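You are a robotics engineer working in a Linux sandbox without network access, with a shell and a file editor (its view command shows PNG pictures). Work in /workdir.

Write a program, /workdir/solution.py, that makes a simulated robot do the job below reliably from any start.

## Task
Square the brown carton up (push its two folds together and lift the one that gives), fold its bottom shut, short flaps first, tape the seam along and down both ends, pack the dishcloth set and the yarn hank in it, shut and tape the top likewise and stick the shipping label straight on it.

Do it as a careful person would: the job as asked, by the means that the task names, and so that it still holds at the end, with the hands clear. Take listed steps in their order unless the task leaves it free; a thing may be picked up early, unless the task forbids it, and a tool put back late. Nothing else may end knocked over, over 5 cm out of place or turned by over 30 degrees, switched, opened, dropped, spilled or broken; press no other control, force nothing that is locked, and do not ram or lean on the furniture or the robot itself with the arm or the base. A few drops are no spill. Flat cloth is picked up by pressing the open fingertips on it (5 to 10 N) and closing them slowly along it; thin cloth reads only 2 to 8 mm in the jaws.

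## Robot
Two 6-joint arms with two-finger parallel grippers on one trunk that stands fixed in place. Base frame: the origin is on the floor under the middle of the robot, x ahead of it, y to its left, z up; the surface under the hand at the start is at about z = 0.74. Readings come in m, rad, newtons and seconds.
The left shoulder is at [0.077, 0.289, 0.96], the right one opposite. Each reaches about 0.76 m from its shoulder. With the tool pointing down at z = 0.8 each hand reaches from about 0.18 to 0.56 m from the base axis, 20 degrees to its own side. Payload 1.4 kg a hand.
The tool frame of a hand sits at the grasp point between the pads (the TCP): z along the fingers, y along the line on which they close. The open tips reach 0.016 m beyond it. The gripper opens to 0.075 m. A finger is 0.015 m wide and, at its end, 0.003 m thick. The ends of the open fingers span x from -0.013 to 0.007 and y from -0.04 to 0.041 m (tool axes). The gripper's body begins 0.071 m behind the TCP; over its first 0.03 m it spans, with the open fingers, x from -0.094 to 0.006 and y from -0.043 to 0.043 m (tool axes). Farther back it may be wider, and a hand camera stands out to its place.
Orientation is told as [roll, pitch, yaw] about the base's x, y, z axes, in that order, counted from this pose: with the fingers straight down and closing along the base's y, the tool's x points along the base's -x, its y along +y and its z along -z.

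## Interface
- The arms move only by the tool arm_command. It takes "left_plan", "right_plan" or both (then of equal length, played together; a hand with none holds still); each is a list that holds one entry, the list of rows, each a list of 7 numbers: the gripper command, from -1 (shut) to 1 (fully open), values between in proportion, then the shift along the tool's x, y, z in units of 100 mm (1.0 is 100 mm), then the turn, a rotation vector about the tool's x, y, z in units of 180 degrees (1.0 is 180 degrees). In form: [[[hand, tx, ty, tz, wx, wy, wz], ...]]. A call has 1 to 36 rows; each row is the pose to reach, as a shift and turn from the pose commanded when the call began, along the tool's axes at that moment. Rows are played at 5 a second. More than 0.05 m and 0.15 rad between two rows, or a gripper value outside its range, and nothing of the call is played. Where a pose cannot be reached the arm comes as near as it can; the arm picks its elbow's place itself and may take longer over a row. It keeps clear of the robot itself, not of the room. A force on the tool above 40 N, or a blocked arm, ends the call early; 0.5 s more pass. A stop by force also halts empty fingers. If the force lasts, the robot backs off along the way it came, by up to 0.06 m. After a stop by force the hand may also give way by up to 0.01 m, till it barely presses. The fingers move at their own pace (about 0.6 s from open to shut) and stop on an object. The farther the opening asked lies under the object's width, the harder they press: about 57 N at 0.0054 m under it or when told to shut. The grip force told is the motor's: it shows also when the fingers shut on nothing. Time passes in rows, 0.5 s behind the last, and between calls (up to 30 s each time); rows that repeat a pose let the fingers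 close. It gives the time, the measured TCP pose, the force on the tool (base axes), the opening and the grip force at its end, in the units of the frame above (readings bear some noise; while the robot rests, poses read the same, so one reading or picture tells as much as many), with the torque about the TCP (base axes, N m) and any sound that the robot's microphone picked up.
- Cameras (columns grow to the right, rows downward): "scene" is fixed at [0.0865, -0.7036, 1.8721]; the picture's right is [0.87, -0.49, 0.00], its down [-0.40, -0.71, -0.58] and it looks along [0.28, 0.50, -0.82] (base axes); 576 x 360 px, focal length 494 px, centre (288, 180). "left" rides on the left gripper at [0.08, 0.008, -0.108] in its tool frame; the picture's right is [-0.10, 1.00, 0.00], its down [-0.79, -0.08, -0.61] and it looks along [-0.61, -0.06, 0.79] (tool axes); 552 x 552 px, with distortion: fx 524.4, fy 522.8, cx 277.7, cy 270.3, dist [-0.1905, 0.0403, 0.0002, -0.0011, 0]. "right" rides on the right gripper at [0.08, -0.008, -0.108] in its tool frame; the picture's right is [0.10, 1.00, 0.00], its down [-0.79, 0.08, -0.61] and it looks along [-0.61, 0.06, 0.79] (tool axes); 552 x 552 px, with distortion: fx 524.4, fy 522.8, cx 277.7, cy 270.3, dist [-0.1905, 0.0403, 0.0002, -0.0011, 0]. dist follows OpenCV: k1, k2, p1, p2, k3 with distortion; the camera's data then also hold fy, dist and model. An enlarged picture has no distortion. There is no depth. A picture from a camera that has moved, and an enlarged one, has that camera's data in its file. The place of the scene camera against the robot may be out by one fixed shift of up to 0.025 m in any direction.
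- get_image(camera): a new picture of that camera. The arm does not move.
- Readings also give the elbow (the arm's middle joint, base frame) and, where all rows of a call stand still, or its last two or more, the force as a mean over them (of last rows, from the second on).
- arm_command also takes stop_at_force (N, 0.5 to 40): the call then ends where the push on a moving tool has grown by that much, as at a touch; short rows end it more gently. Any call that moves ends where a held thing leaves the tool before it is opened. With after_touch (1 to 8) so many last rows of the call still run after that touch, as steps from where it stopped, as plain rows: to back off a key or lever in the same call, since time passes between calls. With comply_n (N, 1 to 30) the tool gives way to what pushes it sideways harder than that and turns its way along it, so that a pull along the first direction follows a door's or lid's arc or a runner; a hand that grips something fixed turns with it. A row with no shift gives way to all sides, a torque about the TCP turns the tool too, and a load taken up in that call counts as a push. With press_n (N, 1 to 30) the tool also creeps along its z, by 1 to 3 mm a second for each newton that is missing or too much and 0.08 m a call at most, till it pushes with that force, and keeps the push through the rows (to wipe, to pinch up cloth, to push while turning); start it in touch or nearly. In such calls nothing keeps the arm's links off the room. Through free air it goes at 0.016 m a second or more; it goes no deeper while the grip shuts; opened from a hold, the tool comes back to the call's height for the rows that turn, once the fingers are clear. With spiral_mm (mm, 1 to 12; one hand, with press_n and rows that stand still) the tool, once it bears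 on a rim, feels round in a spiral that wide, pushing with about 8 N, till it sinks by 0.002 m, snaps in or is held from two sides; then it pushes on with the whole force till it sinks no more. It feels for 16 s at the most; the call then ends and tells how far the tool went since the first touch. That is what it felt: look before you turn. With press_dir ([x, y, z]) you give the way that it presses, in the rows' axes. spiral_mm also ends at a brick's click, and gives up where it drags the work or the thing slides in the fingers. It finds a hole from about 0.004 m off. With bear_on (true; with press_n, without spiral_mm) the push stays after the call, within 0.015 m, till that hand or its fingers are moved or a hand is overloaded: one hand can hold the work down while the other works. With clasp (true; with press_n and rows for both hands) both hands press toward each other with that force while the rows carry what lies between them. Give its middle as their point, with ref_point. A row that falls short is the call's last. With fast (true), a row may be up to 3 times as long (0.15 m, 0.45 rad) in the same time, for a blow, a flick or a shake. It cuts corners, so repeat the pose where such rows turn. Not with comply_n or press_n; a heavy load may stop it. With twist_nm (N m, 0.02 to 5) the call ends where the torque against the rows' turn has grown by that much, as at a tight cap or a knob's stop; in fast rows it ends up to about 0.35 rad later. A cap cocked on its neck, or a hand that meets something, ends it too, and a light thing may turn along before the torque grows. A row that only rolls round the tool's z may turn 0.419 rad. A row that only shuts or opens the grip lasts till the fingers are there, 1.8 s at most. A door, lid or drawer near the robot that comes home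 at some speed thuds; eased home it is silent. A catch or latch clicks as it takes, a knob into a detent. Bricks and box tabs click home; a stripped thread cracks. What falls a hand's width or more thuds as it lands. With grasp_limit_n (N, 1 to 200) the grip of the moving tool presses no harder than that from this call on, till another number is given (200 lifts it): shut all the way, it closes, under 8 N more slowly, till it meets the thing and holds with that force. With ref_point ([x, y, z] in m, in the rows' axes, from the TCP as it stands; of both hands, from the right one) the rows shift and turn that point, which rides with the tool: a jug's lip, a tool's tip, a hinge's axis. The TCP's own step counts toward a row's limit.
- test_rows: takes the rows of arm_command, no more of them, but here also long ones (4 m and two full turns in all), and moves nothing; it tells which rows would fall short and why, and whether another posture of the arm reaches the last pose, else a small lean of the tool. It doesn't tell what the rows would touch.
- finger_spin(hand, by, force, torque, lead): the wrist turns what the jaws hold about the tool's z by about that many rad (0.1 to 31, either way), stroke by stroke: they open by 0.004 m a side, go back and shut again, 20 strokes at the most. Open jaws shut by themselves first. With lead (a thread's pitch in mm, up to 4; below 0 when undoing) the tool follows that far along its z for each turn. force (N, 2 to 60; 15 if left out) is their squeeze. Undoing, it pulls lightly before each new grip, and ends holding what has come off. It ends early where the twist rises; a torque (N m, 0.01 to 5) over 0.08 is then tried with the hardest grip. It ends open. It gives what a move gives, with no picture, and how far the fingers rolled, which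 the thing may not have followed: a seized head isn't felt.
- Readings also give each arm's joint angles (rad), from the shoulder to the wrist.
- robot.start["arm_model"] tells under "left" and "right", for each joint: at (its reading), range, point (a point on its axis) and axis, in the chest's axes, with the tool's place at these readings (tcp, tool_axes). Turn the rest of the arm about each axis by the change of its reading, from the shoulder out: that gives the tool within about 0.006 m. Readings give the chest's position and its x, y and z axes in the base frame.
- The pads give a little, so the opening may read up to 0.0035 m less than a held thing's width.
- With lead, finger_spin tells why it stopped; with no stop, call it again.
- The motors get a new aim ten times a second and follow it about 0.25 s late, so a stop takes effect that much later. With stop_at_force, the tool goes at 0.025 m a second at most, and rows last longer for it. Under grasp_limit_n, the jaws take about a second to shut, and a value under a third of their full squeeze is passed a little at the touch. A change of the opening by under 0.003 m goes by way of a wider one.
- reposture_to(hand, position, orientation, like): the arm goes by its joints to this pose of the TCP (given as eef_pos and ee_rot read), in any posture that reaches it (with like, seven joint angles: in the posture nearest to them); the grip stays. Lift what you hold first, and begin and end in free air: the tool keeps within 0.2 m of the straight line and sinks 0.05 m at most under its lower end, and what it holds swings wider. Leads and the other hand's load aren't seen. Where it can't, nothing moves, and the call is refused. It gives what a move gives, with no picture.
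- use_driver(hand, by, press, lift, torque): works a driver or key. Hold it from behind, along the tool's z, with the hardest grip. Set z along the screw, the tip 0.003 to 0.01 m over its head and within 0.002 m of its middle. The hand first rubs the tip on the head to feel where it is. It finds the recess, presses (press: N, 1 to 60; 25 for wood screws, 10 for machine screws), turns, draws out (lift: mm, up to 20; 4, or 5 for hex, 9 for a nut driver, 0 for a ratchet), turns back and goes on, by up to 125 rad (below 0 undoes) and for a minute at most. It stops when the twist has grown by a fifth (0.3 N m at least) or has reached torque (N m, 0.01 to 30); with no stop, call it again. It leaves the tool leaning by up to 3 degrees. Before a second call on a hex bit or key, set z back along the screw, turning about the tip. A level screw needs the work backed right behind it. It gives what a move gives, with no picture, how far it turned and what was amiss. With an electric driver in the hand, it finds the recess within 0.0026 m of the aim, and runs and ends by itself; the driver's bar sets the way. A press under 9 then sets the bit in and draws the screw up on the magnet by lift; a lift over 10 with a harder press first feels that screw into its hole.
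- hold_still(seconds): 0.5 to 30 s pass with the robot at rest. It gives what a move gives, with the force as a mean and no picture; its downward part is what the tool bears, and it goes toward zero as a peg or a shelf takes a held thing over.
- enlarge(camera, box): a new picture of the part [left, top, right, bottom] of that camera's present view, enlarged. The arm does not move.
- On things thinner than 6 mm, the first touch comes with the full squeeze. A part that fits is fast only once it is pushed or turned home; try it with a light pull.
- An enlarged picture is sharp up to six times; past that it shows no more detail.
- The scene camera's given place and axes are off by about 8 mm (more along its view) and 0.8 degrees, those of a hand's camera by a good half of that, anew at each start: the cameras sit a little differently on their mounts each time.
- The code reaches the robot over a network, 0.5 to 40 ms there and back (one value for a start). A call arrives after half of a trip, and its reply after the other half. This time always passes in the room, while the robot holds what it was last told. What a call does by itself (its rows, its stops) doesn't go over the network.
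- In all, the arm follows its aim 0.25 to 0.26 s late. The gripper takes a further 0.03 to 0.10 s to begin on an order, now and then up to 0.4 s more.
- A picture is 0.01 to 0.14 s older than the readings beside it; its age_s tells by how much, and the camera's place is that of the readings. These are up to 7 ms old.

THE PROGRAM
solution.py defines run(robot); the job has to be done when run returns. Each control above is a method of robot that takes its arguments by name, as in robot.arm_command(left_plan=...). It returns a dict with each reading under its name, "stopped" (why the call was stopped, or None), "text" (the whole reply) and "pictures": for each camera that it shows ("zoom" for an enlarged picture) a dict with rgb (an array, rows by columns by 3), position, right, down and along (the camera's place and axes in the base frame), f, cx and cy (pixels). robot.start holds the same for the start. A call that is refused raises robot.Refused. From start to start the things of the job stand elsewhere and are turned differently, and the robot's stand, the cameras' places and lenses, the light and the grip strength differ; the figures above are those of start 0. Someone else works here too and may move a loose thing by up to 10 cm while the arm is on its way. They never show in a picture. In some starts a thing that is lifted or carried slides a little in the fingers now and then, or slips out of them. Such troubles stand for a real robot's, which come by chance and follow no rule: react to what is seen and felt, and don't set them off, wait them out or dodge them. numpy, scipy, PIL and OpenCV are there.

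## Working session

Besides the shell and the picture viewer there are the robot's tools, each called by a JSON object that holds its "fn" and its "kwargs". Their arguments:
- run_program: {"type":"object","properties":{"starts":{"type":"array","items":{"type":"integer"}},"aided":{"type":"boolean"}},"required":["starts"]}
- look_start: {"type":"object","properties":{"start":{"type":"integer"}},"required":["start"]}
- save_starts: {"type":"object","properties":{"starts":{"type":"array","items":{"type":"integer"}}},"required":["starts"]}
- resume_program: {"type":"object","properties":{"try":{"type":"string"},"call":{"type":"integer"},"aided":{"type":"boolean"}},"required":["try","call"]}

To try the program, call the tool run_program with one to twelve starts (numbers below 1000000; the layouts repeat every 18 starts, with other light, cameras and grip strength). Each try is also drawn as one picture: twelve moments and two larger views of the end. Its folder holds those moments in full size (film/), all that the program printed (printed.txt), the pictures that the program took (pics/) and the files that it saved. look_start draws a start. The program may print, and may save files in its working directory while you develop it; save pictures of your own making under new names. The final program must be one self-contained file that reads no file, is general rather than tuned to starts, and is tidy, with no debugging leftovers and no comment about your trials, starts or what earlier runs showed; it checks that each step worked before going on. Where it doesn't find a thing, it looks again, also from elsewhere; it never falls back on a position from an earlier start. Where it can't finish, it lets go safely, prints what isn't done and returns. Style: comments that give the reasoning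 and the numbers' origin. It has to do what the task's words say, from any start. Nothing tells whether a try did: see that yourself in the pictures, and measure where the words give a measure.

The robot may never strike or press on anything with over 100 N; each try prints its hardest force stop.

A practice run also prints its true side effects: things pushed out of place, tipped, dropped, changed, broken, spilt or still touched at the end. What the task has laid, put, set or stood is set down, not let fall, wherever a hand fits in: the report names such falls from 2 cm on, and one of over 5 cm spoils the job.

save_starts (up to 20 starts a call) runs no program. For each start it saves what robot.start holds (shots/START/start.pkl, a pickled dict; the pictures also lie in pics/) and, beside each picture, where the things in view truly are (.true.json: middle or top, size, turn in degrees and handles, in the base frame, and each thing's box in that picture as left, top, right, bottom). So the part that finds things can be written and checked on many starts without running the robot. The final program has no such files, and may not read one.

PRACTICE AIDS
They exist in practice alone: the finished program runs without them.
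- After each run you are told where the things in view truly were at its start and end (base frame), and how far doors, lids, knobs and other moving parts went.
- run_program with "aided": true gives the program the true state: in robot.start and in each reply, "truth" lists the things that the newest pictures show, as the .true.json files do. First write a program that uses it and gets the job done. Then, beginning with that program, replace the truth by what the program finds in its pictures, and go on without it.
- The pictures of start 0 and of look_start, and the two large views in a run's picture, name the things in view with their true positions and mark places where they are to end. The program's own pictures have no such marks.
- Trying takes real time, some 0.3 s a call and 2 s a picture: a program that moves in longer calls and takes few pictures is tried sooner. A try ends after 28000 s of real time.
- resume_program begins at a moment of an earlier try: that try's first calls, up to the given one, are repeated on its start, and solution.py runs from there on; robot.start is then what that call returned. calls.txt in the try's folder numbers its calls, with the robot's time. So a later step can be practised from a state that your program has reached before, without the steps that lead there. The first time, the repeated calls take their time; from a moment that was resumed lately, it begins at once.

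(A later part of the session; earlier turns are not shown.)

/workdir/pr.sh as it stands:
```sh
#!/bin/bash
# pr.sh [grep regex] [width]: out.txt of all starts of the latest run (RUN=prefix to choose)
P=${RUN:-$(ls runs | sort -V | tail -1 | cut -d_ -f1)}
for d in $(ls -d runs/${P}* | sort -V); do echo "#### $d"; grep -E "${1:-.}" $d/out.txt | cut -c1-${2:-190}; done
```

{"fn": "run_program", "kwargs": {"starts": [1,2,3,4,5,6,7,8], "aided": true}}

```text
start 1: the program ran to its end; ended at 457 s after 219 calls; force stops 1, the hardest at 40 N; side effects: none; picture: runs/062_start1/film.png
truly, at the start (base frame, m): brown carton middle [0.451, -0.059, 0.742], turned -63.0 degrees; dishcloth set middle [0.436, 0.224, 0.765], turned 95.0 degrees; brown carton inside top [0.411, -0.079, 0.818], turned -63.0 degrees; yarn hank middle [0.662, 0.212, 0.766], turned 168.0 degrees; shipping label middle [0.571, -0.477, 0.815], turned -57.0 degrees; brown carton back bottom flap middle [0.441, -0.233, 0.751], turned to 0.0 degrees (shut 90.0, open 0.0); brown carton front bottom flap middle [0.372, -0.1, 0.742], turned to 0.0 degrees (shut 90.0, open 0.0); brown carton left bottom flap middle [0.359, -0.067, 0.748], turned to 0.0 degrees (shut 90.0, open 0.0); brown carton back wall middle [0.52, -0.192, 0.751], turned to 178.0 degrees (shut 90.0, open 0.0); brown carton left wall middle [0.434, -0.028, 0.748], turned to 2.0 degrees (shut 90.0, open 0.0); brown carton back top flap middle [0.598, -0.151, 0.751], turned to 0.0 degrees (shut 90.0, open 0.0); brown carton front top flap middle [0.53, -0.018, 0.742], turned to 0.0 degrees (shut 90.0, open 0.0); brown carton left top flap middle [0.51, 0.011, 0.748], turned to 0.0 degrees (shut 90.0,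 open 0.0); red tape gun middle [0.391, -0.496, 0.769], turned -82.0 degrees; label feeder middle [0.592, -0.463, 0.777], turned -57.0 degrees
truly, at the end (base frame, m): dishcloth set middle [0.467, 0.402, 0.775], turned -172.0 degrees; yarn hank middle [0.662, 0.212, 0.766], turned 168.0 degrees; shipping label middle [0.571, -0.477, 0.815], turned -57.0 degrees; brown carton left wall middle [0.423, 0.4, 0.748], turned to 2.0 degrees (shut 90.0, open 0.0); brown carton left top flap middle [0.508, 0.396, 0.748], turned to 0.1 degrees (shut 90.0, open 0.0); brown carton front top flap middle [0.51, 0.361, 0.742], turned to 0.1 degrees (shut 90.0, open 0.0); brown carton right wall middle [0.414, 0.18, 0.744], turned to 2.0 degrees (shut 90.0, open 0.0); brown carton back bottom flap middle [0.326, 0.219, 0.751], turned to 0.3 degrees (shut 90.0, open 0.0); brown carton back wall middle [0.415, 0.215, 0.751], turned to 178.0 degrees (shut 90.0, open 0.0); brown carton back top flap middle [0.504, 0.211, 0.751], turned to 0.3 degrees (shut 90.0, open 0.0); brown carton right top flap middle [0.499, 0.177, 0.744], turned to -0.0 degrees (shut 90.0, open 0.0)
truly, parts that move: brown carton back bottom flap turns from 90 (shut) to 0 (open) degrees: 0 at the start, 0 to 0.3 on the way, 0.3 at the end; brown carton front bottom flap turns from 90 (shut) to 0 (open) degrees: 0 at the start, 0 to 0.1 on the way, 0.1 at the end; brown carton left bottom flap turns from 90 (shut) to 0 (open) degrees: 0 at the start, 0 to 0 on the way, 0 at the end; brown carton back wall turns from 90 (shut) to 0 (open) degrees: 178 at the start, 178 to 178 on the way, 178 at the end; brown carton left wall turns from 90 (shut) to 0 (open) degrees: 2 at the start, 2 to 2 on the way,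 2 at the end; brown carton back top flap turns from 90 (shut) to 0 (open) degrees: 0 at the start, 0 to 0.3 on the way, 0.3 at the end; brown carton front top flap turns from 90 (shut) to 0 (open) degrees: 0 at the start, 0 to 0.1 on the way, 0.1 at the end; brown carton left top flap turns from 90 (shut) to 0 (open) degrees: 0 at the start, 0 to 0.3 on the way, 0.1 at the end
Setback: stopped in row 2 (left hand): the arm was blocked; the commanded pose is now the measured one
Setback: stopped in row 3 (left hand): the arm was blocked; the commanded pose is now the measured one
Setback: stopped in row 3 (left hand): the arm was blocked; the commanded pose is now the measured one

start 2: the program ran to its end; ended at 522 s after 277 calls; force stops 0; side effects: none; picture: runs/062_start2/film.png
truly, at the start (base frame, m): brown carton middle [0.295, 0.138, 0.742], turned -72.0 degrees; dishcloth set middle [0.302, 0.361, 0.765], turned -144.0 degrees; brown carton inside top [0.253, 0.124, 0.818], turned -72.0 degrees; yarn hank middle [0.493, 0.282, 0.766], turned -100.0 degrees; shipping label middle [0.472, -0.368, 0.815], turned -78.0 degrees; brown carton back bottom flap middle [0.257, -0.032, 0.751], turned to 0.0 degrees (shut 90.0, open 0.0); brown carton right bottom flap middle [0.271, -0.064, 0.744], turned to -0.0 degrees (shut 90.0, open 0.0); brown carton back wall middle [0.341, -0.005, 0.751], turned to 178.0 degrees (shut 90.0, open 0.0); brown carton left top flap middle [0.365, 0.197, 0.748], turned to 0.0 degrees (shut 90.0, open 0.0); brown carton left wall middle [0.284, 0.171, 0.748], turned to 2.0 degrees (shut 90.0, open 0.0); brown carton right wall middle [0.352, -0.039, 0.744], turned to 2.0 degrees (shut 90.0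, open 0.0); brown carton front top flap middle [0.38, 0.165, 0.742], turned to 0.0 degrees (shut 90.0, open 0.0); brown carton left bottom flap middle [0.204, 0.145, 0.748], turned to 0.0 degrees (shut 90.0, open 0.0); brown carton back top flap middle [0.426, 0.022, 0.751], turned to 0.0 degrees (shut 90.0, open 0.0); brown carton front bottom flap middle [0.211, 0.11, 0.742], turned to 0.0 degrees (shut 90.0, open 0.0); brown carton right top flap middle [0.433, -0.012, 0.744], turned to -0.0 degrees (shut 90.0, open 0.0)
truly, at the end (base frame, m): brown carton middle [0.319, 0.045, 0.866], turned -102.0 degrees; dishcloth set middle [0.312, 0.435, 0.765], turned -91.0 degrees; brown carton inside top [0.394, 0.029, 0.911], turned -102.0 degrees; yarn hank middle [0.552, 0.464, 0.766], turned 90.0 degrees; shipping label middle [0.472, -0.368, 0.815], turned -78.0 degrees; brown carton left bottom flap middle [0.41, 0.102, 0.916], turned to 86.3 degrees (shut 90.0, open 0.0); brown carton front bottom flap middle [0.338, 0.041, 0.95], turned to 30.2 degrees (shut 90.0, open 0.0); brown carton back bottom flap middle [0.446, 0.019, 0.947], turned to 39.2 degrees (shut 90.0, open 0.0); brown carton left wall middle [0.417, 0.139, 0.866], turned to 90.3 degrees (shut 90.0, open 0.0); brown carton right bottom flap middle [0.379, -0.043, 0.916], turned to 85.4 degrees (shut 90.0, open 0.0); brown carton back wall middle [0.47, 0.014, 0.866], turned to 89.7 degrees (shut 90.0, open 0.0); brown carton right wall middle [0.371, -0.08, 0.866], turned to 90.3 degrees (shut 90.0, open 0.0); brown carton left top flap middle [0.417, 0.139, 0.782], turned to 0.2 degrees (shut 90.0, open 0.0); brown carton front top flap middle [0.32, 0.045, 0.778], turned to 1.0 degrees (shut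 90.0, open 0.0); brown carton back top flap middle [0.469, 0.014, 0.778], turned to 1.3 degrees (shut 90.0, open 0.0); brown carton right top flap middle [0.371, -0.08, 0.782], turned to 0.0 degrees (shut 90.0, open 0.0)
truly, parts that move: brown carton back bottom flap turns from 90 (shut) to 0 (open) degrees: 0 at the start, 0 to 71.9 on the way, 39.2 at the end; brown carton right bottom flap turns from 90 (shut) to 0 (open) degrees: -0 at the start, -0 to 95.2 on the way, 85.4 at the end; brown carton back wall turns from 90 (shut) to 0 (open) degrees: 178 at the start, 45 to 178 on the way, 89.7 at the end; brown carton left top flap turns from 90 (shut) to 0 (open) degrees: 0 at the start, 0 to 0.4 on the way, 0.2 at the end; brown carton left wall turns from 90 (shut) to 0 (open) degrees: 2 at the start, 2 to 135 on the way, 90.3 at the end; brown carton right wall turns from 90 (shut) to 0 (open) degrees: 2 at the start, 2 to 135 on the way, 90.3 at the end; brown carton front top flap turns from 90 (shut) to 0 (open) degrees: 0 at the start, -3.9 to 2.9 on the way, 1 at the end; brown carton left bottom flap turns from 90 (shut) to 0 (open) degrees: 0 at the start, 0 to 118.4 on the way, 86.3 at the end
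Setback: the near flap did not fold

start 3: the program ran to its end; ended at 194 s after 113 calls; force stops 2, the hardest at 57 N; side effects: none; picture: runs/062_start3/film.png
truly, at the start (base frame, m): brown carton middle [0.244, -0.016, 0.742], turned -86.0 degrees; dishcloth set middle [0.229, 0.252, 0.765], turned -49.0 degrees; brown carton inside top [0.2, -0.019, 0.818], turned -86.0 degrees; yarn hank middle [0.458, 0.224, 0.766], turned -104.0 degrees; shipping label middle [0.435, -0.453, 0.815], turned -80.0 degrees; brown carton left top flap middle [0.327, 0.024, 0.748], turned to 0.0 degrees (shut 90.0, open 0.0); brown carton left wall middle [0.242, 0.019, 0.748], turned to 2.0 degrees (shut 90.0, open 0.0); label feeder middle [0.46, -0.448, 0.777], turned -80.0 degrees; brown carton front top flap middle [0.333, -0.011, 0.742], turned to 0.0 degrees (shut 90.0, open 0.0); brown carton right top flap middle [0.341, -0.195, 0.744], turned to -0.0 degrees (shut 90.0, open 0.0); brown carton back top flap middle [0.342, -0.16, 0.751], turned to 0.0 degrees (shut 90.0, open 0.0); brown carton left bottom flap middle [0.157, 0.014, 0.748], turned to 0.0 degrees (shut 90.0, open 0.0); red tape gun middle [0.275, -0.448, 0.769], turned -79.0 degrees; brown carton back wall middle [0.254, -0.166, 0.751], turned to 178.0 degrees (shut 90.0, open 0.0); brown carton back bottom flap middle [0.165, -0.171, 0.751], turned to 0.0 degrees (shut 90.0, open 0.0); carton leaflet middle [0.698, -0.094, 0.873], turned -89.0 degrees
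truly, at the end (base frame, m): brown carton middle [0.245, -0.016, 0.742], turned -87.0 degrees; dishcloth set middle [0.228, 0.253, 0.765], turned -49.0 degrees; brown carton inside top [0.2, -0.018, 0.818], turned -87.0 degrees; yarn hank middle [0.458, 0.224, 0.766], turned -104.0 degrees; shipping label middle [0.435, -0.453, 0.815], turned -80.0 degrees; brown carton left wall middle [0.243, 0.019, 0.748], turned to 2.0 degrees (shut 90.0, open 0.0); brown carton left top flap middle [0.328, 0.024, 0.748], turned to 0.0 degrees (shut 90.0, open 0.0); brown carton left bottom flap middle [0.158, 0.014, 0.748], turned to 0.0 degrees (shut 90.0, open 0.0); brown carton front top flap middle [0.334, -0.011, 0.742], turned to 0.0 degrees (shut 90.0, open 0.0); brown carton front bottom flap middle [0.156, -0.021, 0.742], turned to 0.0 degrees (shut 90.0, open 0.0); red tape gun middle [0.275, -0.448, 0.769], turned -79.0 degrees; brown carton back bottom flap middle [0.165, -0.171, 0.751], turned to 0.0 degrees (shut 90.0, open 0.0); label feeder middle [0.46, -0.448, 0.777], turned -80.0 degrees; brown carton back wall middle [0.253, -0.166, 0.751], turned to 178.0 degrees (shut 90.0, open 0.0)
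truly, parts that move: brown carton left top flap turns from 90 (shut) to 0 (open) degrees: 0 at the start, 0 to 0 on the way, 0 at the end; brown carton left wall turns from 90 (shut) to 0 (open) degrees: 2 at the start, 2 to 2 on the way, 2 at the end; brown carton front top flap turns from 90 (shut) to 0 (open) degrees: 0 at the start, 0 to 0 on the way, 0 at the end; brown carton right top flap turns from 90 (shut) to 0 (open) degrees: -0 at the start, -0.1 to -0 on the way, -0.1 at the end; brown carton back top flap turns from 90 (shut) to 0 (open) degrees: 0 at the start, 0 to 0.5 on the way, 0.3 at the end; brown carton left bottom flap turns from 90 (shut) to 0 (open) degrees: 0 at the start, 0 to 0 on the way, 0 at the end; brown carton back wall turns from 90 (shut) to 0 (open) degrees: 178 at the start, 178 to 178 on the way, 178 at the end; brown carton back bottom flap turns from 90 (shut) to 0 (open) degrees: 0 at the start, 0 to 0 on the way, 0 at the end
Setback: stopped in row 3 (left hand): the force on the tool passed its limit at 57 N (the readings are from after the stop); the commanded pose is now the measured one

start 4: the program ran to its end; ended at 465 s after 272 calls; force stops 2, the hardest at 40 N; side effects: none; picture: runs/062_start4/film.png
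truly, at the start (base frame, m): brown carton middle [0.463, 0.165, 0.742], turned -90.0 degrees; dishcloth set middle [0.412, 0.483, 0.765], turned -130.0 degrees; brown carton inside top [0.418, 0.165, 0.818], turned -90.0 degrees; yarn hank middle [0.565, 0.487, 0.766], turned -111.0 degrees; shipping label middle [0.588, -0.26, 0.815], turned -90.0 degrees; brown carton back bottom flap middle [0.374, 0.015, 0.751], turned to 0.0 degrees (shut 90.0, open 0.0); brown carton left bottom flap middle [0.378, 0.2, 0.748], turned to 0.0 degrees (shut 90.0, open 0.0); brown carton front bottom flap middle [0.374, 0.165, 0.742], turned to 0.0 degrees (shut 90.0, open 0.0); brown carton left wall middle [0.463, 0.2, 0.748], turned to 2.0 degrees (shut 90.0, open 0.0); brown carton back wall middle [0.463, 0.015, 0.751], turned to 178.0 degrees (shut 90.0, open 0.0); brown carton left top flap middle [0.548, 0.2, 0.748], turned to 0.0 degrees (shut 90.0, open 0.0); brown carton front top flap middle [0.552, 0.165, 0.742], turned to 0.0 degrees (shut 90.0, open 0.0); brown carton back top flap middle [0.552, 0.015, 0.751], turned to 0.0 degrees (shut 90.0, open 0.0); red tape gun middle [0.397, -0.284, 0.769], turned -80.0 degrees
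truly, at the end (base frame, m): brown carton middle [0.338, 0.048, 0.866], turned -92.0 degrees; dishcloth set middle [0.412, 0.483, 0.765], turned -130.0 degrees; brown carton inside top [0.414, 0.046, 0.911], turned -92.0 degrees; yarn hank middle [0.302, 0.571, 0.766], turned -89.0 degrees; shipping label middle [0.588, -0.26, 0.815], turned -90.0 degrees; brown carton right bottom flap middle [0.411, -0.064, 0.951], turned to 0.1 degrees (shut 90.0, open 0.0); brown carton left bottom flap middle [0.418, 0.159, 0.951], turned to 0.0 degrees (shut 90.0, open 0.0); brown carton right wall middle [0.411, -0.064, 0.866], turned to 91.5 degrees (shut 90.0, open 0.0); brown carton left wall middle [0.418, 0.159, 0.866], turned to 91.5 degrees (shut 90.0, open 0.0); brown carton front bottom flap middle [0.338, 0.048, 0.955], turned to 0.3 degrees (shut 90.0, open 0.0); red tape gun middle [0.397, -0.284, 0.769], turned -80.0 degrees; brown carton back bottom flap middle [0.491, 0.047, 0.955], turned to 0.0 degrees (shut 90.0, open 0.0); brown carton right top flap middle [0.411, -0.064, 0.782], turned to 0.0 degrees (shut 90.0, open 0.0); brown carton left top flap middle [0.418, 0.159, 0.782], turned to 0.0 degrees (shut 90.0, open 0.0); brown carton back wall middle [0.491, 0.047, 0.866], turned to 88.5 degrees (shut 90.0, open 0.0); label feeder middle [0.614, -0.26, 0.777], turned -90.0 degrees
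truly, parts that move: brown carton back bottom flap turns from 90 (shut) to 0 (open) degrees: 0 at the start, 0 to 0 on the way, 0 at the end; brown carton left bottom flap turns from 90 (shut) to 0 (open) degrees: 0 at the start, 0 to 0 on the way, 0 at the end; brown carton front bottom flap turns from 90 (shut) to 0 (open) degrees: 0 at the start, 0 to 0.3 on the way, 0.3 at the end; brown carton left wall turns from 90 (shut) to 0 (open) degrees: 2 at the start, 2 to 135 on the way, 91.5 at the end; brown carton back wall turns from 90 (shut) to 0 (open) degrees: 178 at the start, 45 to 178 on the way, 88.5 at the end; brown carton left top flap turns from 90 (shut) to 0 (open) degrees: 0 at the start, 0 to 0 on the way, 0 at the end; brown carton front top flap turns from 90 (shut) to 0 (open) degrees: 0 at the start, 0 to 2.6 on the way, 2 at the end; brown carton back top flap turns from 90 (shut) to 0 (open) degrees: 0 at the start, 0 to 0.3 on the way, 0.3 at the end
Setback: the hand did not get over the yarn hank
Setback: the hand did not get over the yarn hank
Setback: the carton does not look as it should

start 5: the program ran to its end; ended at 324 s after 202 calls; force stops 0; side effects: none; picture: runs/062_start5/film.png
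truly, at the start (base frame, m): brown carton middle [0.413, 0.165, 0.742], turned -90.0 degrees; dishcloth set middle [0.332, 0.506, 0.765], turned -108.0 degrees; brown carton inside top [0.368, 0.165, 0.818], turned -90.0 degrees; yarn hank middle [0.62, 0.214, 0.766], turned 124.0 degrees; shipping label middle [0.538, -0.26, 0.815], turned -90.0 degrees; brown carton back bottom flap middle [0.324, 0.015, 0.751], turned to 0.0 degrees (shut 90.0, open 0.0); brown carton right bottom flap middle [0.328, -0.02, 0.744], turned to -0.0 degrees (shut 90.0, open 0.0); brown carton left bottom flap middle [0.328, 0.2, 0.748], turned to 0.0 degrees (shut 90.0, open 0.0); brown carton left wall middle [0.413, 0.2, 0.748], turned to 2.0 degrees (shut 90.0, open 0.0); brown carton back wall middle [0.413, 0.015, 0.751], turned to 178.0 degrees (shut 90.0, open 0.0); brown carton right wall middle [0.413, -0.02, 0.744], turned to 2.0 degrees (shut 90.0, open 0.0); brown carton front bottom flap middle [0.324, 0.165, 0.742], turned to 0.0 degrees (shut 90.0, open 0.0); brown carton left top flap middle [0.498, 0.2, 0.748], turned to 0.0 degrees (shut 90.0, open 0.0); brown carton front top flap middle [0.502, 0.165, 0.742], turned to 0.0 degrees (shut 90.0, open 0.0); brown carton back top flap middle [0.502, 0.015, 0.751], turned to 0.0 degrees (shut 90.0, open 0.0); brown carton right top flap middle [0.498, -0.02, 0.744], turned to -0.0 degrees (shut 90.0, open 0.0)
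truly, at the end (base frame, m): dishcloth set middle [0.332, 0.506, 0.765], turned -108.0 degrees; brown carton inside top [0.368, 0.165, 0.818], turned -90.0 degrees; yarn hank middle [0.62, 0.214, 0.766], turned 124.0 degrees; shipping label middle [0.538, -0.26, 0.815], turned -90.0 degrees; brown carton left wall middle [0.413, 0.2, 0.748], turned to 2.0 degrees (shut 90.0, open 0.0); brown carton left bottom flap middle [0.328, 0.2, 0.748], turned to 0.0 degrees (shut 90.0, open 0.0); brown carton left top flap middle [0.498, 0.2, 0.748], turned to 0.0 degrees (shut 90.0, open 0.0); brown carton right bottom flap middle [0.328, -0.02, 0.744], turned to 0.0 degrees (shut 90.0, open 0.0); brown carton front bottom flap middle [0.324, 0.165, 0.742], turned to 0.0 degrees (shut 90.0, open 0.0); brown carton back bottom flap middle [0.324, 0.015, 0.751], turned to 0.0 degrees (shut 90.0, open 0.0); brown carton right wall middle [0.413, -0.02, 0.744], turned to 2.0 degrees (shut 90.0, open 0.0); brown carton back wall middle [0.413, 0.015, 0.751], turned to 178.0 degrees (shut 90.0, open 0.0); brown carton front top flap middle [0.502, 0.165, 0.742], turned to 0.0 degrees (shut 90.0, open 0.0); red tape gun middle [0.347, -0.284, 0.769], turned -80.0 degrees; brown carton right top flap middle [0.498, -0.02, 0.744], turned to 0.0 degrees (shut 90.0, open 0.0); brown carton back top flap middle [0.502, 0.015, 0.751], turned to 0.0 degrees (shut 90.0, open 0.0)
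truly, parts that move: brown carton back bottom flap turns from 90 (shut) to 0 (open) degrees: 0 at the start, 0 to 0 on the way, 0 at the end; brown carton right bottom flap turns from 90 (shut) to 0 (open) degrees: -0 at the start, -0 to -0 on the way, 0 at the end; brown carton left bottom flap turns from 90 (shut) to 0 (open) degrees: 0 at the start, 0 to 0 on the way, 0 at the end; brown carton left wall turns from 90 (shut) to 0 (open) degrees: 2 at the start, 2 to 2 on the way, 2 at the end; brown carton back wall turns from 90 (shut) to 0 (open) degrees: 178 at the start, 178 to 178 on the way, 178 at the end; brown carton right wall turns from 90 (shut) to 0 (open) degrees: 2 at the start, 2 to 2 on the way, 2 at the end; brown carton front bottom flap turns from 90 (shut) to 0 (open) degrees: 0 at the start, 0 to 0 on the way, 0 at the end; brown carton left top flap turns from 90 (shut) to 0 (open) degrees: 0 at the start, 0 to 0 on the way, 0 at the end
Setback: the hand did not get over the yarn hank
Setback: the hand did not get over the yarn hank
Setback: the hand did not get over the yarn hank

start 6: the program ran to its end; ended at 870 s after 394 calls; force stops 0; side effects: none; picture: runs/062_start6/film.png
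truly, at the start (base frame, m): brown carton middle [0.408, 0.019, 0.742], turned -84.0 degrees; dishcloth set middle [0.344, 0.26, 0.765], turned -115.0 degrees; brown carton inside top [0.364, 0.014, 0.818], turned -84.0 degrees; yarn hank middle [0.472, 0.362, 0.766], turned -97.0 degrees; shipping label middle [0.444, -0.37, 0.815], turned -82.0 degrees; brown carton front bottom flap middle [0.32, 0.01, 0.742], turned to 0.0 degrees (shut 90.0, open 0.0); brown carton back bottom flap middle [0.336, -0.139, 0.751], turned to 0.0 degrees (shut 90.0, open 0.0); brown carton left bottom flap middle [0.32, 0.045, 0.748], turned to 0.0 degrees (shut 90.0, open 0.0); brown carton left wall middle [0.405, 0.054, 0.748], turned to 2.0 degrees (shut 90.0, open 0.0); brown carton left top flap middle [0.489, 0.063, 0.748], turned to 0.0 degrees (shut 90.0, open 0.0); brown carton back wall middle [0.424, -0.13, 0.751], turned to 178.0 degrees (shut 90.0, open 0.0); brown carton front top flap middle [0.497, 0.028, 0.742], turned to 0.0 degrees (shut 90.0, open 0.0); brown carton back top flap middle [0.513, -0.121, 0.751], turned to 0.0 degrees (shut 90.0, open 0.0); label feeder middle [0.47, -0.367, 0.777], turned -82.0 degrees; red tape gun middle [0.29, -0.41, 0.769], turned -79.0 degrees; carton leaflet middle [0.757, 0.001, 0.873], turned -94.0 degrees
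truly, at the end (base frame, m): brown carton middle [0.479, 0.053, 0.792], turned -90.0 degrees; dishcloth set middle [0.374, 0.05, 0.772], turned -91.0 degrees; yarn hank middle [0.493, 0.431, 0.766], turned 149.0 degrees; shipping label middle [0.444, -0.37, 0.815], turned -82.0 degrees; brown carton left top flap middle [0.403, 0.164, 0.877], turned to 1.4 degrees (shut 90.0, open 0.0); brown carton left wall middle [0.403, 0.165, 0.792], turned to 89.9 degrees (shut 90.0, open 0.0); brown carton left bottom flap middle [0.403, 0.127, 0.746], turned to 89.8 degrees (shut 90.0, open 0.0); brown carton front top flap middle [0.48, 0.053, 0.881], turned to -1.1 degrees (shut 90.0, open 0.0); brown carton back top flap middle [0.326, 0.054, 0.881], turned to 0.4 degrees (shut 90.0, open 0.0); brown carton back wall middle [0.325, 0.054, 0.792], turned to 90.1 degrees (shut 90.0, open 0.0); brown carton front bottom flap middle [0.441, 0.053, 0.742], turned to 90.1 degrees (shut 90.0, open 0.0); brown carton right top flap middle [0.401, -0.059, 0.877], turned to -0.7 degrees (shut 90.0, open 0.0); pattern card middle [0.738, 0.41, 0.88], turned -90.0 degrees; brown carton right wall middle [0.401, -0.059, 0.792], turned to 89.9 degrees (shut 90.0, open 0.0); carton leaflet middle [0.757, 0.001, 0.873], turned -94.0 degrees; red tape gun middle [0.288, -0.411, 0.769], turned -79.0 degrees
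truly, parts that move: brown carton front bottom flap turns from 90 (shut) to 0 (open) degrees: 0 at the start, 0 to 90.3 on the way, 90.1 at the end; brown carton back bottom flap turns from 90 (shut) to 0 (open) degrees: 0 at the start, 0 to 90.3 on the way, 90 at the end; brown carton left bottom flap turns from 90 (shut) to 0 (open) degrees: 0 at the start, 0 to 117.3 on the way, 89.8 at the end; brown carton left wall turns from 90 (shut) to 0 (open) degrees: 2 at the start, 2 to 135 on the way, 89.9 at the end; brown carton left top flap turns from 90 (shut) to 0 (open) degrees: 0 at the start, 0 to 5.1 on the way, 1.4 at the end; brown carton back wall turns from 90 (shut) to 0 (open) degrees: 178 at the start, 45 to 178 on the way, 90.1 at the end; brown carton front top flap turns from 90 (shut) to 0 (open) degrees: 0 at the start, -4.5 to 2.8 on the way, -1.1 at the end; brown carton back top flap turns from 90 (shut) to 0 (open) degrees: 0 at the start, -1 to 2.4 on the way, 0.4 at the end
Setback: the dishcloth set does not lie in the carton
Setback: the dishcloth set was not found
Setback: the dishcloth set was not found

start 7: the program ran to its end; ended at 745 s after 367 calls; force stops 1, the hardest at 40 N; side effects: parcel left is still touched; picture: runs/062_start7/film.png
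truly, at the start (base frame, m): brown carton middle [0.452, 0.047, 0.742], turned -98.0 degrees; dishcloth set middle [0.335, 0.306, 0.765], turned 99.0 degrees; brown carton inside top [0.408, 0.053, 0.819], turned -98.0 degrees; yarn hank middle [0.547, 0.298, 0.766], turned -123.0 degrees; shipping label middle [0.554, -0.345, 0.815], turned -73.0 degrees; brown carton back bottom flap middle [0.343, -0.089, 0.751], turned to 0.0 degrees (shut 90.0, open 0.0); brown carton right bottom flap middle [0.342, -0.124, 0.744], turned to -0.0 degrees (shut 90.0, open 0.0); brown carton front bottom flap middle [0.365, 0.06, 0.742], turned to 0.0 degrees (shut 90.0, open 0.0); brown carton left bottom flap middle [0.373, 0.094, 0.749], turned to 0.0 degrees (shut 90.0, open 0.0); brown carton back wall middle [0.431, -0.101, 0.751], turned to 178.0 degrees (shut 90.0, open 0.0); brown carton right wall middle [0.426, -0.136, 0.744], turned to 2.0 degrees (shut 90.0, open 0.0); brown carton left wall middle [0.457, 0.082, 0.749], turned to 2.0 degrees (shut 90.0, open 0.0); brown carton back top flap middle [0.519, -0.114, 0.751], turned to 0.0 degrees (shut 90.0, open 0.0); brown carton right top flap middle [0.51, -0.148, 0.744], turned to -0.0 degrees (shut 90.0, open 0.0); brown carton front top flap middle [0.54, 0.034, 0.742], turned to 0.0 degrees (shut 90.0, open 0.0); brown carton left top flap middle [0.542, 0.07, 0.749], turned to 0.0 degrees (shut 90.0, open 0.0)
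truly, at the end (base frame, m): dishcloth set middle [0.478, 0.653, 0.765], turned 2.0 degrees; brown carton inside top [0.449, 0.403, 0.818], turned -106.0 degrees; yarn hank middle [0.502, 0.593, 0.766], turned -178.0 degrees; shipping label middle [0.554, -0.345, 0.815], turned -73.0 degrees; brown carton left wall middle [0.502, 0.425, 0.748], turned to 2.0 degrees (shut 90.0, open 0.0); brown carton left top flap middle [0.583, 0.402, 0.748], turned to -0.6 degrees (shut 90.0, open 0.0); brown carton front top flap middle [0.578, 0.367, 0.742], turned to 0.6 degrees (shut 90.0, open 0.0); brown carton left bottom flap middle [0.42, 0.447, 0.748], turned to -0.5 degrees (shut 90.0, open 0.0); brown carton front bottom flap middle [0.407, 0.415, 0.742], turned to 0.2 degrees (shut 90.0, open 0.0); brown carton right wall middle [0.442, 0.212, 0.744], turned to 2.0 degrees (shut 90.0, open 0.0); brown carton right bottom flap middle [0.361, 0.235, 0.745], turned to -0.0 degrees (shut 90.0, open 0.0); brown carton back wall middle [0.452, 0.246, 0.751], turned to 178.0 degrees (shut 90.0, open 0.0); brown carton back bottom flap middle [0.366, 0.27, 0.751], turned to 0.4 degrees (shut 90.0, open 0.0); brown carton right top flap middle [0.524, 0.19, 0.744], turned to 0.1 degrees (shut 90.0, open 0.0); brown carton back top flap middle [0.538, 0.223, 0.751], turned to 0.3 degrees (shut 90.0, open 0.0); pattern card middle [0.838, 0.41, 0.88], turned -90.0 degrees
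truly, parts that move: brown carton back bottom flap turns from 90 (shut) to 0 (open) degrees: 0 at the start, 0 to 0.4 on the way, 0.4 at the end; brown carton right bottom flap turns from 90 (shut) to 0 (open) degrees: -0 at the start, -0.1 to 0.1 on the way, -0 at the end; brown carton front bottom flap turns from 90 (shut) to 0 (open) degrees: 0 at the start, 0 to 0.3 on the way, 0.2 at the end; brown carton left bottom flap turns from 90 (shut) to 0 (open) degrees: 0 at the start, -0.5 to 0.4 on the way, -0.5 at the end; brown carton back wall turns from 90 (shut) to 0 (open) degrees: 178 at the start, 178 to 178 on the way, 178 at the end; brown carton right wall turns from 90 (shut) to 0 (open) degrees: 2 at the start, 2 to 2 on the way, 2 at the end; brown carton left wall turns from 90 (shut) to 0 (open) degrees: 2 at the start, 2 to 2 on the way, 2 at the end; brown carton back top flap turns from 90 (shut) to 0 (open) degrees: 0 at the start, 0 to 0.3 on the way, 0.3 at the end
Setback: the carton did not stay square
Setback: stopped in row 2 (left hand): the arm was blocked; the commanded pose is now the measured one

start 8: the program ran to its end; ended at 236 s after 137 calls; force stops 0; side effects: none; picture: runs/062_start8/film.png
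truly, at the start (base frame, m): brown carton middle [0.404, 0.012, 0.742], turned -95.0 degrees; dishcloth set middle [0.371, 0.301, 0.765], turned 106.0 degrees; brown carton inside top [0.359, 0.015, 0.818], turned -95.0 degrees; yarn hank middle [0.545, 0.319, 0.766], turned 142.0 degrees; shipping label middle [0.522, -0.42, 0.815], turned -108.0 degrees; brown carton back bottom flap middle [0.302, -0.13, 0.751], turned to 0.0 degrees (shut 90.0, open 0.0); brown carton right bottom flap middle [0.303, -0.165, 0.744], turned to -0.0 degrees (shut 90.0, open 0.0); brown carton back wall middle [0.39, -0.138, 0.751], turned to 178.0 degrees (shut 90.0, open 0.0); brown carton right wall middle [0.387, -0.173, 0.744], turned to 2.0 degrees (shut 90.0, open 0.0); brown carton front bottom flap middle [0.315, 0.019, 0.742], turned to 0.0 degrees (shut 90.0, open 0.0); brown carton left bottom flap middle [0.322, 0.054, 0.748], turned to 0.0 degrees (shut 90.0, open 0.0); brown carton back top flap middle [0.479, -0.146, 0.751], turned to 0.0 degrees (shut 90.0, open 0.0); brown carton right top flap middle [0.472, -0.18, 0.744], turned to -0.0 degrees (shut 90.0, open 0.0); brown carton left wall middle [0.407, 0.046, 0.748], turned to 2.0 degrees (shut 90.0, open 0.0); brown carton front top flap middle [0.492, 0.004, 0.742], turned to 0.0 degrees (shut 90.0, open 0.0); brown carton left top flap middle [0.491, 0.039, 0.748], turned to 0.0 degrees (shut 90.0, open 0.0)
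truly, at the end (base frame, m): brown carton middle [0.404, 0.011, 0.742], turned -95.0 degrees; dishcloth set middle [0.371, 0.301, 0.765], turned 106.0 degrees; brown carton inside top [0.359, 0.015, 0.818], turned -95.0 degrees; yarn hank middle [0.545, 0.319, 0.766], turned 142.0 degrees; shipping label middle [0.522, -0.42, 0.815], turned -108.0 degrees; brown carton back bottom flap middle [0.302, -0.13, 0.751], turned to 0.0 degrees (shut 90.0, open 0.0); brown carton back wall middle [0.39, -0.138, 0.751], turned to 178.0 degrees (shut 90.0, open 0.0); brown carton right bottom flap middle [0.303, -0.165, 0.744], turned to 0.0 degrees (shut 90.0, open 0.0); brown carton right wall middle [0.387, -0.173, 0.744], turned to 2.0 degrees (shut 90.0, open 0.0); brown carton front bottom flap middle [0.315, 0.019, 0.742], turned to -0.0 degrees (shut 90.0, open 0.0); brown carton left bottom flap middle [0.322, 0.054, 0.748], turned to 0.0 degrees (shut 90.0, open 0.0); brown carton back top flap middle [0.479, -0.146, 0.751], turned to 0.0 degrees (shut 90.0, open 0.0); brown carton left wall middle [0.407, 0.046, 0.748], turned to 2.0 degrees (shut 90.0, open 0.0); brown carton right top flap middle [0.472, -0.18, 0.744], turned to 0.0 degrees (shut 90.0, open 0.0); brown carton front top flap middle [0.492, 0.004, 0.742], turned to -0.0 degrees (shut 90.0, open 0.0); brown carton left top flap middle [0.491, 0.039, 0.748], turned to 0.0 degrees (shut 90.0, open 0.0)
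truly, parts that move: brown carton back bottom flap turns from 90 (shut) to 0 (open) degrees: 0 at the start, 0 to 0 on the way, 0 at the end; brown carton right bottom flap turns from 90 (shut) to 0 (open) degrees: -0 at the start, -0 to -0 on the way, 0 at the end; brown carton back wall turns from 90 (shut) to 0 (open) degrees: 178 at the start, 178 to 178 on the way, 178 at the end; brown carton right wall turns from 90 (shut) to 0 (open) degrees: 2 at the start, 2 to 2 on the way, 2 at the end; brown carton front bottom flap turns from 90 (shut) to 0 (open) degrees: 0 at the start, 0 to 0 on the way, -0 at the end; brown carton left bottom flap turns from 90 (shut) to 0 (open) degrees: 0 at the start, 0 to 0 on the way, 0 at the end; brown carton back top flap turns from 90 (shut) to 0 (open) degrees: 0 at the start, 0 to 0 on the way, 0 at the end; brown carton right top flap turns from 90 (shut) to 0 (open) degrees: -0 at the start, -0 to -0 on the way, 0 at the end
Setback: the hand did not get over the dishcloth set
```

```bash
cd /workdir; ./pr.sh 'SETBACK|FAILED|DONE|spots|Error|REFUSED|stopped' 200
```

```text
#### runs/062_start1
[100] spots (0.42, -0.02, -2.7) (0.415, 0.055, 0.0)
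[200] !! attempt:1929>tumble:2024>carry:1622>travel:526>_run:387 stopped stopped in row 3 (left hand): the arm was blocked (forearm on something outside); the commanded pose is now the measured one
[201] !! attempt:1929>tumble:2024>carry:1622>travel:526>_run:393>_run:387 stopped stopped in row 2 (left hand): the arm was blocked; the commanded pose is now the measured one
[201] SETBACK tumble:2024>carry:1622>travel:526 stopped in row 2 (left hand): the arm was blocked; the commanded pose is now the measured one T fw[.411,.366,.742]-92 t0 wall 2 b[0,-,0,0] t[0,-,0,0]
[209] !! attempt:1938>attempt:1929>tumble:2024>carry:1622>travel:526>_run:387 stopped stopped in row 34 (left hand): the arm was blocked; the commanded pose is now the measured one
[210] !! :1938>attempt:1929>tumble:2024>carry:1622>travel:526>_run:393>_run:387 stopped stopped in row 3 (left hand): the arm was blocked; the commanded pose is now the measured one
[210] SETBACK tumble:2024>carry:1622>travel:526 stopped in row 3 (left hand): the arm was blocked; the commanded pose is now the measured one T fw[.411,.366,.742]-92 t0 wall 2 b[0,-,0,0] t[0,-,0,0]
[218] !! 8>attempt:1938>attempt:1929>tumble:2024>carry:1622>travel:526>_run:387 stopped stopped in row 33 (left hand): the force on the tool passed its limit at 40 N (the readings are from after the s
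[219] !! :1938>attempt:1929>tumble:2024>carry:1622>travel:526>_run:393>_run:387 stopped stopped in row 3 (left hand): the arm was blocked; the commanded pose is now the measured one
[219] SETBACK tumble:2024>carry:1622>travel:526 stopped in row 3 (left hand): the arm was blocked; the commanded pose is now the measured one T fw[.411,.366,.742]-92 t0 wall 2 b[0,-,0,0] t[0,-,0,0]
[219] == FAILED Setback('stopped in row 3 (left hand): the arm was blocked; the commanded pose is now the measured one') T fw[.411,.366,.742]-92 t0 wall 2 b[0,-,0,0] t[0,-,0,0] 
#### runs/062_start2
[101] spots (0.4, -0.02, -2.9) (0.4, 0.055, 0.0)
[269] SETBACK fold_long_flaps:2038>fold_long_flaps:1719 the near flap did not fold T mid(.369,.03,.866,-7.2) fw[.293,.036,.866]-97 t90 wall 92 b[89,89,47,72] t[0,0,1,1]
[277] == FAILED Setback('the carton does not look as it should') T mid(.383,.024,.866,-10.3) fw[.308,.037,.866]-100 t90 wall 90 b[86,85,30,39] t[0,0,1,1] 
#### runs/062_start3
[104] spots (0.41, -0.02, -2.8) (0.415, 0.055, 0.0)
[107] !! attempt:1929>make_room:1998>take_item:1346>take:1334>_run:387 stopped stopped in row 7 (left hand): the force on the tool passed its limit at 49 N (the readings are from after the stop); the 
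[108] !! attempt:1929>make_room:1998>take_item:1346>take:1334>_run:393>_run:387 stopped stopped in row 3 (left hand): the force on the tool passed its limit at 57 N (the readings are from after the st
[108] SETBACK make_room:1998>take_item:1346>take:1334 stopped in row 3 (left hand): the force on the tool passed its limit at 57 N (the readings are from after the stop); the commanded pose is now the
[113] == FAILED Setback('the carton does not look as it should') T fw[.246,-0.017,.742]-86 t0 wall 2 b[0,-,0,0] t[0,-,0,-] 
#### runs/062_start4
[104] spots (0.43, -0.0, -0.0) (0.43, 0.145, 0.0)
[134] SETBACK make_room:1998>take_item:1346>take:1332>line_up:1326 the hand did not get over the yarn hank T fw[.462,.16,.742]-90 t0 wall - b[-,-,-,-] t[-,-,-,-]
[139] spots (0.43, -0.0, -0.0) (0.43, 0.145, 0.0)
[169] SETBACK make_room:1998>take_item:1346>take:1332>line_up:1326 the hand did not get over the yarn hank T fw[.462,.16,.742]-90 t0 wall - b[-,-,-,-] t[-,-,-,-]
[174] spots (0.43, -0.0, -0.0) (0.43, 0.145, 0.0)
[222] !! attempt:1929>square_up:2015>push_folds_together:1544>_run:387 stopped stopped in row 4 (left hand): the force on the tool passed its limit at 40 N (the readings are from after the stop); the 
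[242] !! attempt:1929>square_up:2017>fold_over:1574>_run:387 stopped stopped in row 9 (left hand): the force on the tool passed its limit at 40 N (the readings are from after the stop); the commanded
[267] SETBACK tumble:2026>see_carton:1141 the carton does not look as it should T mid(.414,.042,.866,-1.5) fw[.337,.043,.866]-92 t90 wall 92 b[0,0,0,0] t[0,0,-,-]
[272] == FAILED Setback('the carton does not look as it should') T mid(.414,.042,.866,-1.5) fw[.337,.043,.866]-92 t90 wall 92 b[0,0,0,0] t[0,0,-,-] 
#### runs/062_start5
[101] spots (0.42, -0.02, -2.7) (0.415, 0.145, 0.0)
[131] SETBACK make_room:1998>take_item:1346>take:1332>line_up:1326 the hand did not get over the yarn hank T mid(.41,.082,.746,.3) wall 2 b[0,0,0,0] t[0,-,0,-]
[137] spots (0.42, -0.02, -2.7) (0.415, 0.145, 0.0)
[167] SETBACK make_room:1998>take_item:1346>take:1332>line_up:1326 the hand did not get over the yarn hank T mid(.41,.082,.746,.3) wall 2 b[0,0,0,0] t[0,0,0,0]
[172] spots (0.42, -0.02, -2.7) (0.415, 0.145, 0.0)
[202] SETBACK make_room:1998>take_item:1346>take:1332>line_up:1326 the hand did not get over the yarn hank T mid(.41,.082,.746,.3) wall 2 b[0,0,0,0] t[0,0,0,0]
[202] == FAILED Setback('the hand did not get over the yarn hank') T mid(.41,.082,.746,.3) wall 2 b[0,0,0,0] t[0,0,0,0] 
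#### runs/062_start6
[102] spots (0.42, -0.02, -2.7) (0.415, 0.055, 0.0)
[336] SETBACK pack:2054>pack:1422 the dishcloth set does not lie in the carton T mid(.398,.051,.792,-0.3) fw[.475,.051,.792]-90 t90 wall 90 b[90,90,90,90] t[1,-1,-1,0]
[371] SETBACK pack:2054>pack:1398>take_item:1346>take:1332>line_up:1320>locate:1103 the dishcloth set was not found T mid(.398,.051,.792,-0.3) fw[.475,.051,.792]-90 t90 wall 90 b[90,-,90,90] t[1,-1,-1
[394] SETBACK pack:2054>pack:1398>take_item:1346>take:1332>line_up:1320>locate:1103 the dishcloth set was not found T mid(.398,.051,.792,-0.3) fw[.475,.051,.792]-90 t90 wall 90 b[90,-,90,90] t[1,-1,-1
[394] == FAILED Setback('the dishcloth set was not found') T mid(.398,.051,.792,-0.3) fw[.475,.051,.792]-90 t90 wall 90 b[90,-,90,90] t[1,-1,-1,0] 
#### runs/062_start7
[101] spots (0.42, -0.02, -2.7) (0.445, 0.085, 0.0)
[239] SETBACK square_up:2021 the carton did not stay square T mid(.472,.206,.746,-6.0) wall 2 b[0,0,0,0] t[0,-,-,-]
[248] !! mpt:1938>attempt:1929>square_up:2015>push_folds_together:1532>_run:387 stopped stopped in row 7 (right hand): the force on the tool passed its limit at 40 N (the readings are from after the s
[298] !! mpt:1929>square_up:2015>push_folds_together:1547>squeeze:1539>_run:387 stopped stopped in row 4 (right hand): the arm was blocked (hand on something outside); the commanded pose is now the me
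[300] !! mpt:1929>square_up:2015>push_folds_together:1550>squeeze:1539>_run:387 stopped stopped in row 5 (right hand): the arm was blocked (hand on something outside); the commanded pose is now the me
[324] !! mpt:1929>square_up:2015>push_folds_together:1550>squeeze:1539>_run:387 stopped stopped in row 5 (right hand): the arm was blocked (hand on something outside); the commanded pose is now the me
[347] !! mpt:1929>square_up:2015>push_folds_together:1550>squeeze:1539>_run:387 stopped stopped in row 5 (right hand): the arm was blocked (hand on something outside); the commanded pose is now the me
[358] !! 8>see_carton:1139>carton_view:1119>stand_back:1071>travel:526>_run:387 stopped stopped in row 12 (left hand): the arm was blocked; the commanded pose is now the measured one
[359] !! ton:1139>carton_view:1119>stand_back:1071>travel:526>_run:393>_run:387 stopped stopped in row 2 (left hand): the arm was blocked; the commanded pose is now the measured one
[359] SETBACK square_up:2018>see_carton:1139>carton_view:1119>stand_back:1071>travel:526 stopped in row 2 (left hand): the arm was blocked; the commanded pose is now the measured one T mid(.468,.304,.
[363] !! attempt:1938>attempt:1935>let_go:1943>back_off:414>_run:387 stopped stopped in row 1 (left hand): the arm was blocked; the commanded pose is now the measured one
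[365] !! ee_carton:1139>carton_view:1119>stand_back:1071>travel:522>_anchor:469 stopped stopped (left hand): the arm was blocked; the commanded pose is now the measured one
[366] !! 7>see_carton:1139>carton_view:1119>stand_back:1071>travel:526>_run:387 stopped stopped in row 1 (left hand): the arm was blocked (hand on something outside); the commanded pose is now the mea
[367] !! ton:1139>carton_view:1119>stand_back:1071>travel:526>_run:393>_run:387 stopped stopped in row 1 (left hand): the arm was blocked (hand on something outside); the commanded pose is now the mea
[367] == FAILED Setback('stopped in row 1 (left hand): the arm was blocked (hand on something outside); the commanded pose is now the measured one') T mid(.468,.303,.746,-15.2) wall 2 b[0,0,0,0] t[-1,
#### runs/062_start8
[102] spots (0.4, -0.02, -2.9) (0.4, 0.055, 0.0)
[132] SETBACK make_room:1998>take_item:1346>take:1332>line_up:1326 the hand did not get over the dishcloth set T mid(.372,-0.12,.746,-4.4) fw[.379,-0.045,.742]-94 t0 wall 2 b[0,0,0,0] t[0,0,0,0]
[137] == FAILED Setback('the carton does not look as it should') T mid(.372,-0.12,.746,-4.4) fw[.379,-0.045,.742]-94 t0 wall 2 b[0,0,0,0] t[0,0,0,0] 
```

```bash
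cd /workdir && for s in 1 7; do echo "## $s"; awk '/STEP 2/{f=1} f' runs/062_start$s/out.txt | grep -v '\]  choose' | head -27 | sed -E 's/ b\[.*//; s/attempt:[0-9]+>//g' | cut -c1-150; done; for s in 2 4 6; do echo "## $s"; grep -E '\] (table|sq (2|8|22) )' runs/062_start$s/out.txt | cut -c1-120; done
```

```text
## 1
[117] == STEP 2 squaring the carton up t 200.5 cpu 36
[119] find carton scene (0.443, -0.058, 28.0) T fw[.443,-0.058,.742]-62 t0 wall 2
[123] confirm 0.96 seen 0.36
[130] find carton scene (0.421, 0.028, 5.3) T fw[.42,.029,.742]-84 t0 wall 2
[133] confirm 0.95 seen 0.24
[140] find carton scene (0.416, 0.055, 1.8) T fw[.414,.059,.742]-88 t0 wall 2
[140] WARN choose _stop_left_fold:1515 l [0.0, 50.0] spare 0.63 gap -0.031 dishcloth set 0.0s
[143] confirm 0.92 seen 0.89
[144] table [0.005 0.117 0.036] [-0.003 -0.276 -0.002]
[147] sq 2 6 [0.003 0.095 0.027] [ 0.001 -0.251  0.002] 2.6 -3.4  2 b
[148] sq 8 14 [-0.005  0.083  0.028] [-0.004 -0.221  0.017] 1.8 -3.9  2 b
[149] sq 22 19 [-0.016  0.068  0.027] [-0.001 -0.169  0.058] 1.0 -0.2  2 b
[150] sq 22 28 [-0.025  0.049  0.039] [-0.01  -0.132  0.066] 0.7 0.0  2 b
[151] sq 30 14 [-0.013  0.074  0.022] [-0.002 -0.175  0.071] 1.0 1.2  2 b
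[152] sq 40 9 [-0.009  0.085  0.015] [-0.002 -0.186  0.089] -0.2 1.1  2 b
[153] sq 55 6 [-0.007  0.093  0.011] [ 0.001 -0.173  0.119] -0.5 -2.0  2 b
[154] sq 75 4 [-0.005  0.097  0.008] [-0.    -0.134  0.138] -1.0 -1.0  2 b
[155] sq 75 3 [-0.005  0.1    0.007] [-0.001 -0.137  0.139] -1.0 -1.5  2 b
[159] carton (0.403, 0.127, 3.0) [-1.21] iou 0.985 T fw[.401,.129,.742]-86 t0 wall 2
[159] WARN choose _stop_left_fold:1515 l [0.0, 50.0] spare 0.65 gap 0.003 dishcloth set 0.0s
[162] confirm 0.94 seen 0.84
[163] table [-0.001  0.121  0.026] [-0.004 -0.277 -0.001]
[166] sq 2 6 [0.006 0.099 0.027] [-0.    -0.245  0.003] 5.4 -3.2  2 b
[167] sq 8 14 [0.005 0.092 0.031] [-0.007 -0.241  0.015] 6.8 -7.7  2 b
[168] sq 22 19 [0.    0.067 0.048] [-0.012 -0.209  0.051] 4.2 -6.6  2 b
[169] sq 22 28 [-0.018  0.043  0.048] [-0.009 -0.127  0.071] -0.2 -0.3  2 b
[170] sq 30 14 [-0.013  0.072  0.021] [-0.002 -0.174  0.076] 0.6 -0.2  2 b
## 7
[128] == STEP 2 squaring the carton up t 208.2 cpu 33
[129] find carton scene (0.45, 0.05, -8.7) T mid(.442,-0.042,.746,-7.5) wall 2
[132] confirm 0.98 seen 0.65
[139] find carton scene (0.451, 0.083, -2.1) T mid(.449,-0.016,.746,-2.1) wall 2
[139] WARN choose _stop_left_fold:1515 l [0.0, 50.0] spare 0.53 gap -0.024 yarn hank 0.0s
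[142] confirm 0.94 seen 0.61
[143] table [0.001 0.131 0.027] [-0.004 -0.277 -0.   ]
[146] sq 2 6 [0.018 0.096 0.034] [-0.    -0.241  0.005] 2.4 -0.8  2 b
[147] sq 8 14 [-0.006  0.067  0.025] [-0.001 -0.198  0.024] -1.4 1.1  2 b
[148] sq 22 19 [-0.015  0.055  0.027] [-0.002 -0.167  0.06 ] -0.3 -0.1  2 b
[149] sq 22 28 [-0.023  0.029  0.039] [-0.008 -0.126  0.073] 0.4 -0.2  2 b
[150] sq 30 14 [-0.014  0.062  0.022] [-0.005 -0.176  0.073] -1.4 0.7  2 b
[151] sq 40 9 [-0.011  0.075  0.017] [-0.002 -0.186  0.09 ] -0.8 0.0  2 b
[152] sq 55 6 [-0.007  0.084  0.014] [-0.001 -0.174  0.115] -2.2 -1.6  2 b
[153] sq 75 4 [-0.007  0.086  0.014] [-0.002 -0.136  0.137] -3.2 -2.8  2 b
[154] sq 75 3 [-0.006  0.09   0.012] [-0.001 -0.139  0.138] -1.4 -1.5  2 b
[159] carton (0.453, 0.127, -2.2) [1.83] iou 0.981 T mid(.453,.038,.746,-1.6) wall 2
[159] WARN choose _stop_left_fold:1515 l [15.0, 50.0] spare 0.64 gap -0.029 yarn hank 0.0s
[162] confirm 0.97 seen 0.61
[163] table [-0.     0.127  0.032] [-0.004 -0.279  0.   ]
[166] sq 2 6 [-0.002  0.09   0.036] [-0.001 -0.239  0.005] 2.1 -1.7  2 b
[167] sq 8 14 [-0.002  0.071  0.041] [ 0.002 -0.195  0.028] 2.4 1.2  2 b
[168] sq 22 19 [-0.019  0.052  0.029] [-0.002 -0.161  0.064] 0.7 -0.3  2 b
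[169] sq 22 28 [-0.033  0.029  0.035] [-0.012 -0.119  0.079] -0.5 -0.9  2 b
[170] sq 30 14 [-0.021  0.062  0.018] [-0.005 -0.171  0.076] -0.6 0.0  2 b
[171] sq 40 9 [-0.016  0.076  0.012] [-0.004 -0.183  0.092] -0.7 -1.2  2 b
[172] sq 55 6 [-0.013  0.082  0.011] [-0.002 -0.172  0.117] -2.1 -2.4  2 b
## 2
[171] table [-0.003  0.126  0.001] [-0.002 -0.276  0.01 ]
[174] sq 2 6 [-0.006  0.1    0.005] [ 0.003 -0.24   0.014] -0.2 -0.7  2 b
[175] sq 8 14 [-0.011  0.08   0.017] [ 0.006 -0.203  0.033] 0.3 0.2  2 b
[176] sq 22 19 [-0.015  0.069  0.023] [ 0.005 -0.173  0.071] -0.9 0.0  2 b
[177] sq 22 28 [-0.025  0.05   0.037] [-0.002 -0.137  0.081] 0.5 -0.4  2 b
[190] table [-0.004  0.128  0.002] [-0.005 -0.275  0.009]
[193] sq 2 6 [-0.003  0.109  0.002] [-0.001 -0.259  0.012] 5.0 -6.5  2 b
[194] sq 8 14 [-0.003  0.108  0.002] [-0.002 -0.259  0.024] 11.1 -12.4  2 b
[195] sq 22 19 [-0.003  0.108  0.002] [-0.003 -0.25   0.062] 16.3 -16.7  22 
[196] sq 22 28 [-0.003  0.108  0.001] [-0.003 -0.249  0.067] 23.8 -23.0  24 
## 4
[221] table [-0.003  0.126  0.003] [-0.004 -0.278  0.004]
[225] sq 2 6 [-0.     0.111  0.003] [-0.002 -0.263  0.004] 6.2 -7.8  2 b
[226] sq 8 14 [-0.     0.11   0.003] [-0.007 -0.264  0.011] 13.3 -12.8  2 b
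[227] sq 22 19 [-0.     0.11   0.002] [-0.015 -0.257  0.047] 17.6 -15.7  19 
[228] sq 22 28 [0.    0.11  0.002] [-0.017 -0.256  0.054] 25.9 -26.0  22 
## 6
[142] table [-0.005  0.127  0.001] [-0.004 -0.277 -0.   ]
[145] sq 2 6 [-0.002  0.108  0.002] [-0.    -0.262  0.002] 6.1 -5.7  2 b
[146] sq 8 14 [-0.003  0.108  0.002] [-0.004 -0.263  0.014] 12.9 -12.9  2 b
[147] sq 22 19 [-0.003  0.108  0.002] [-0.005 -0.254  0.051] 15.7 -17.3  22 
[148] sq 22 28 [-0.003  0.108  0.001] [-0.006 -0.253  0.058] 26.2 -24.9  24 
```

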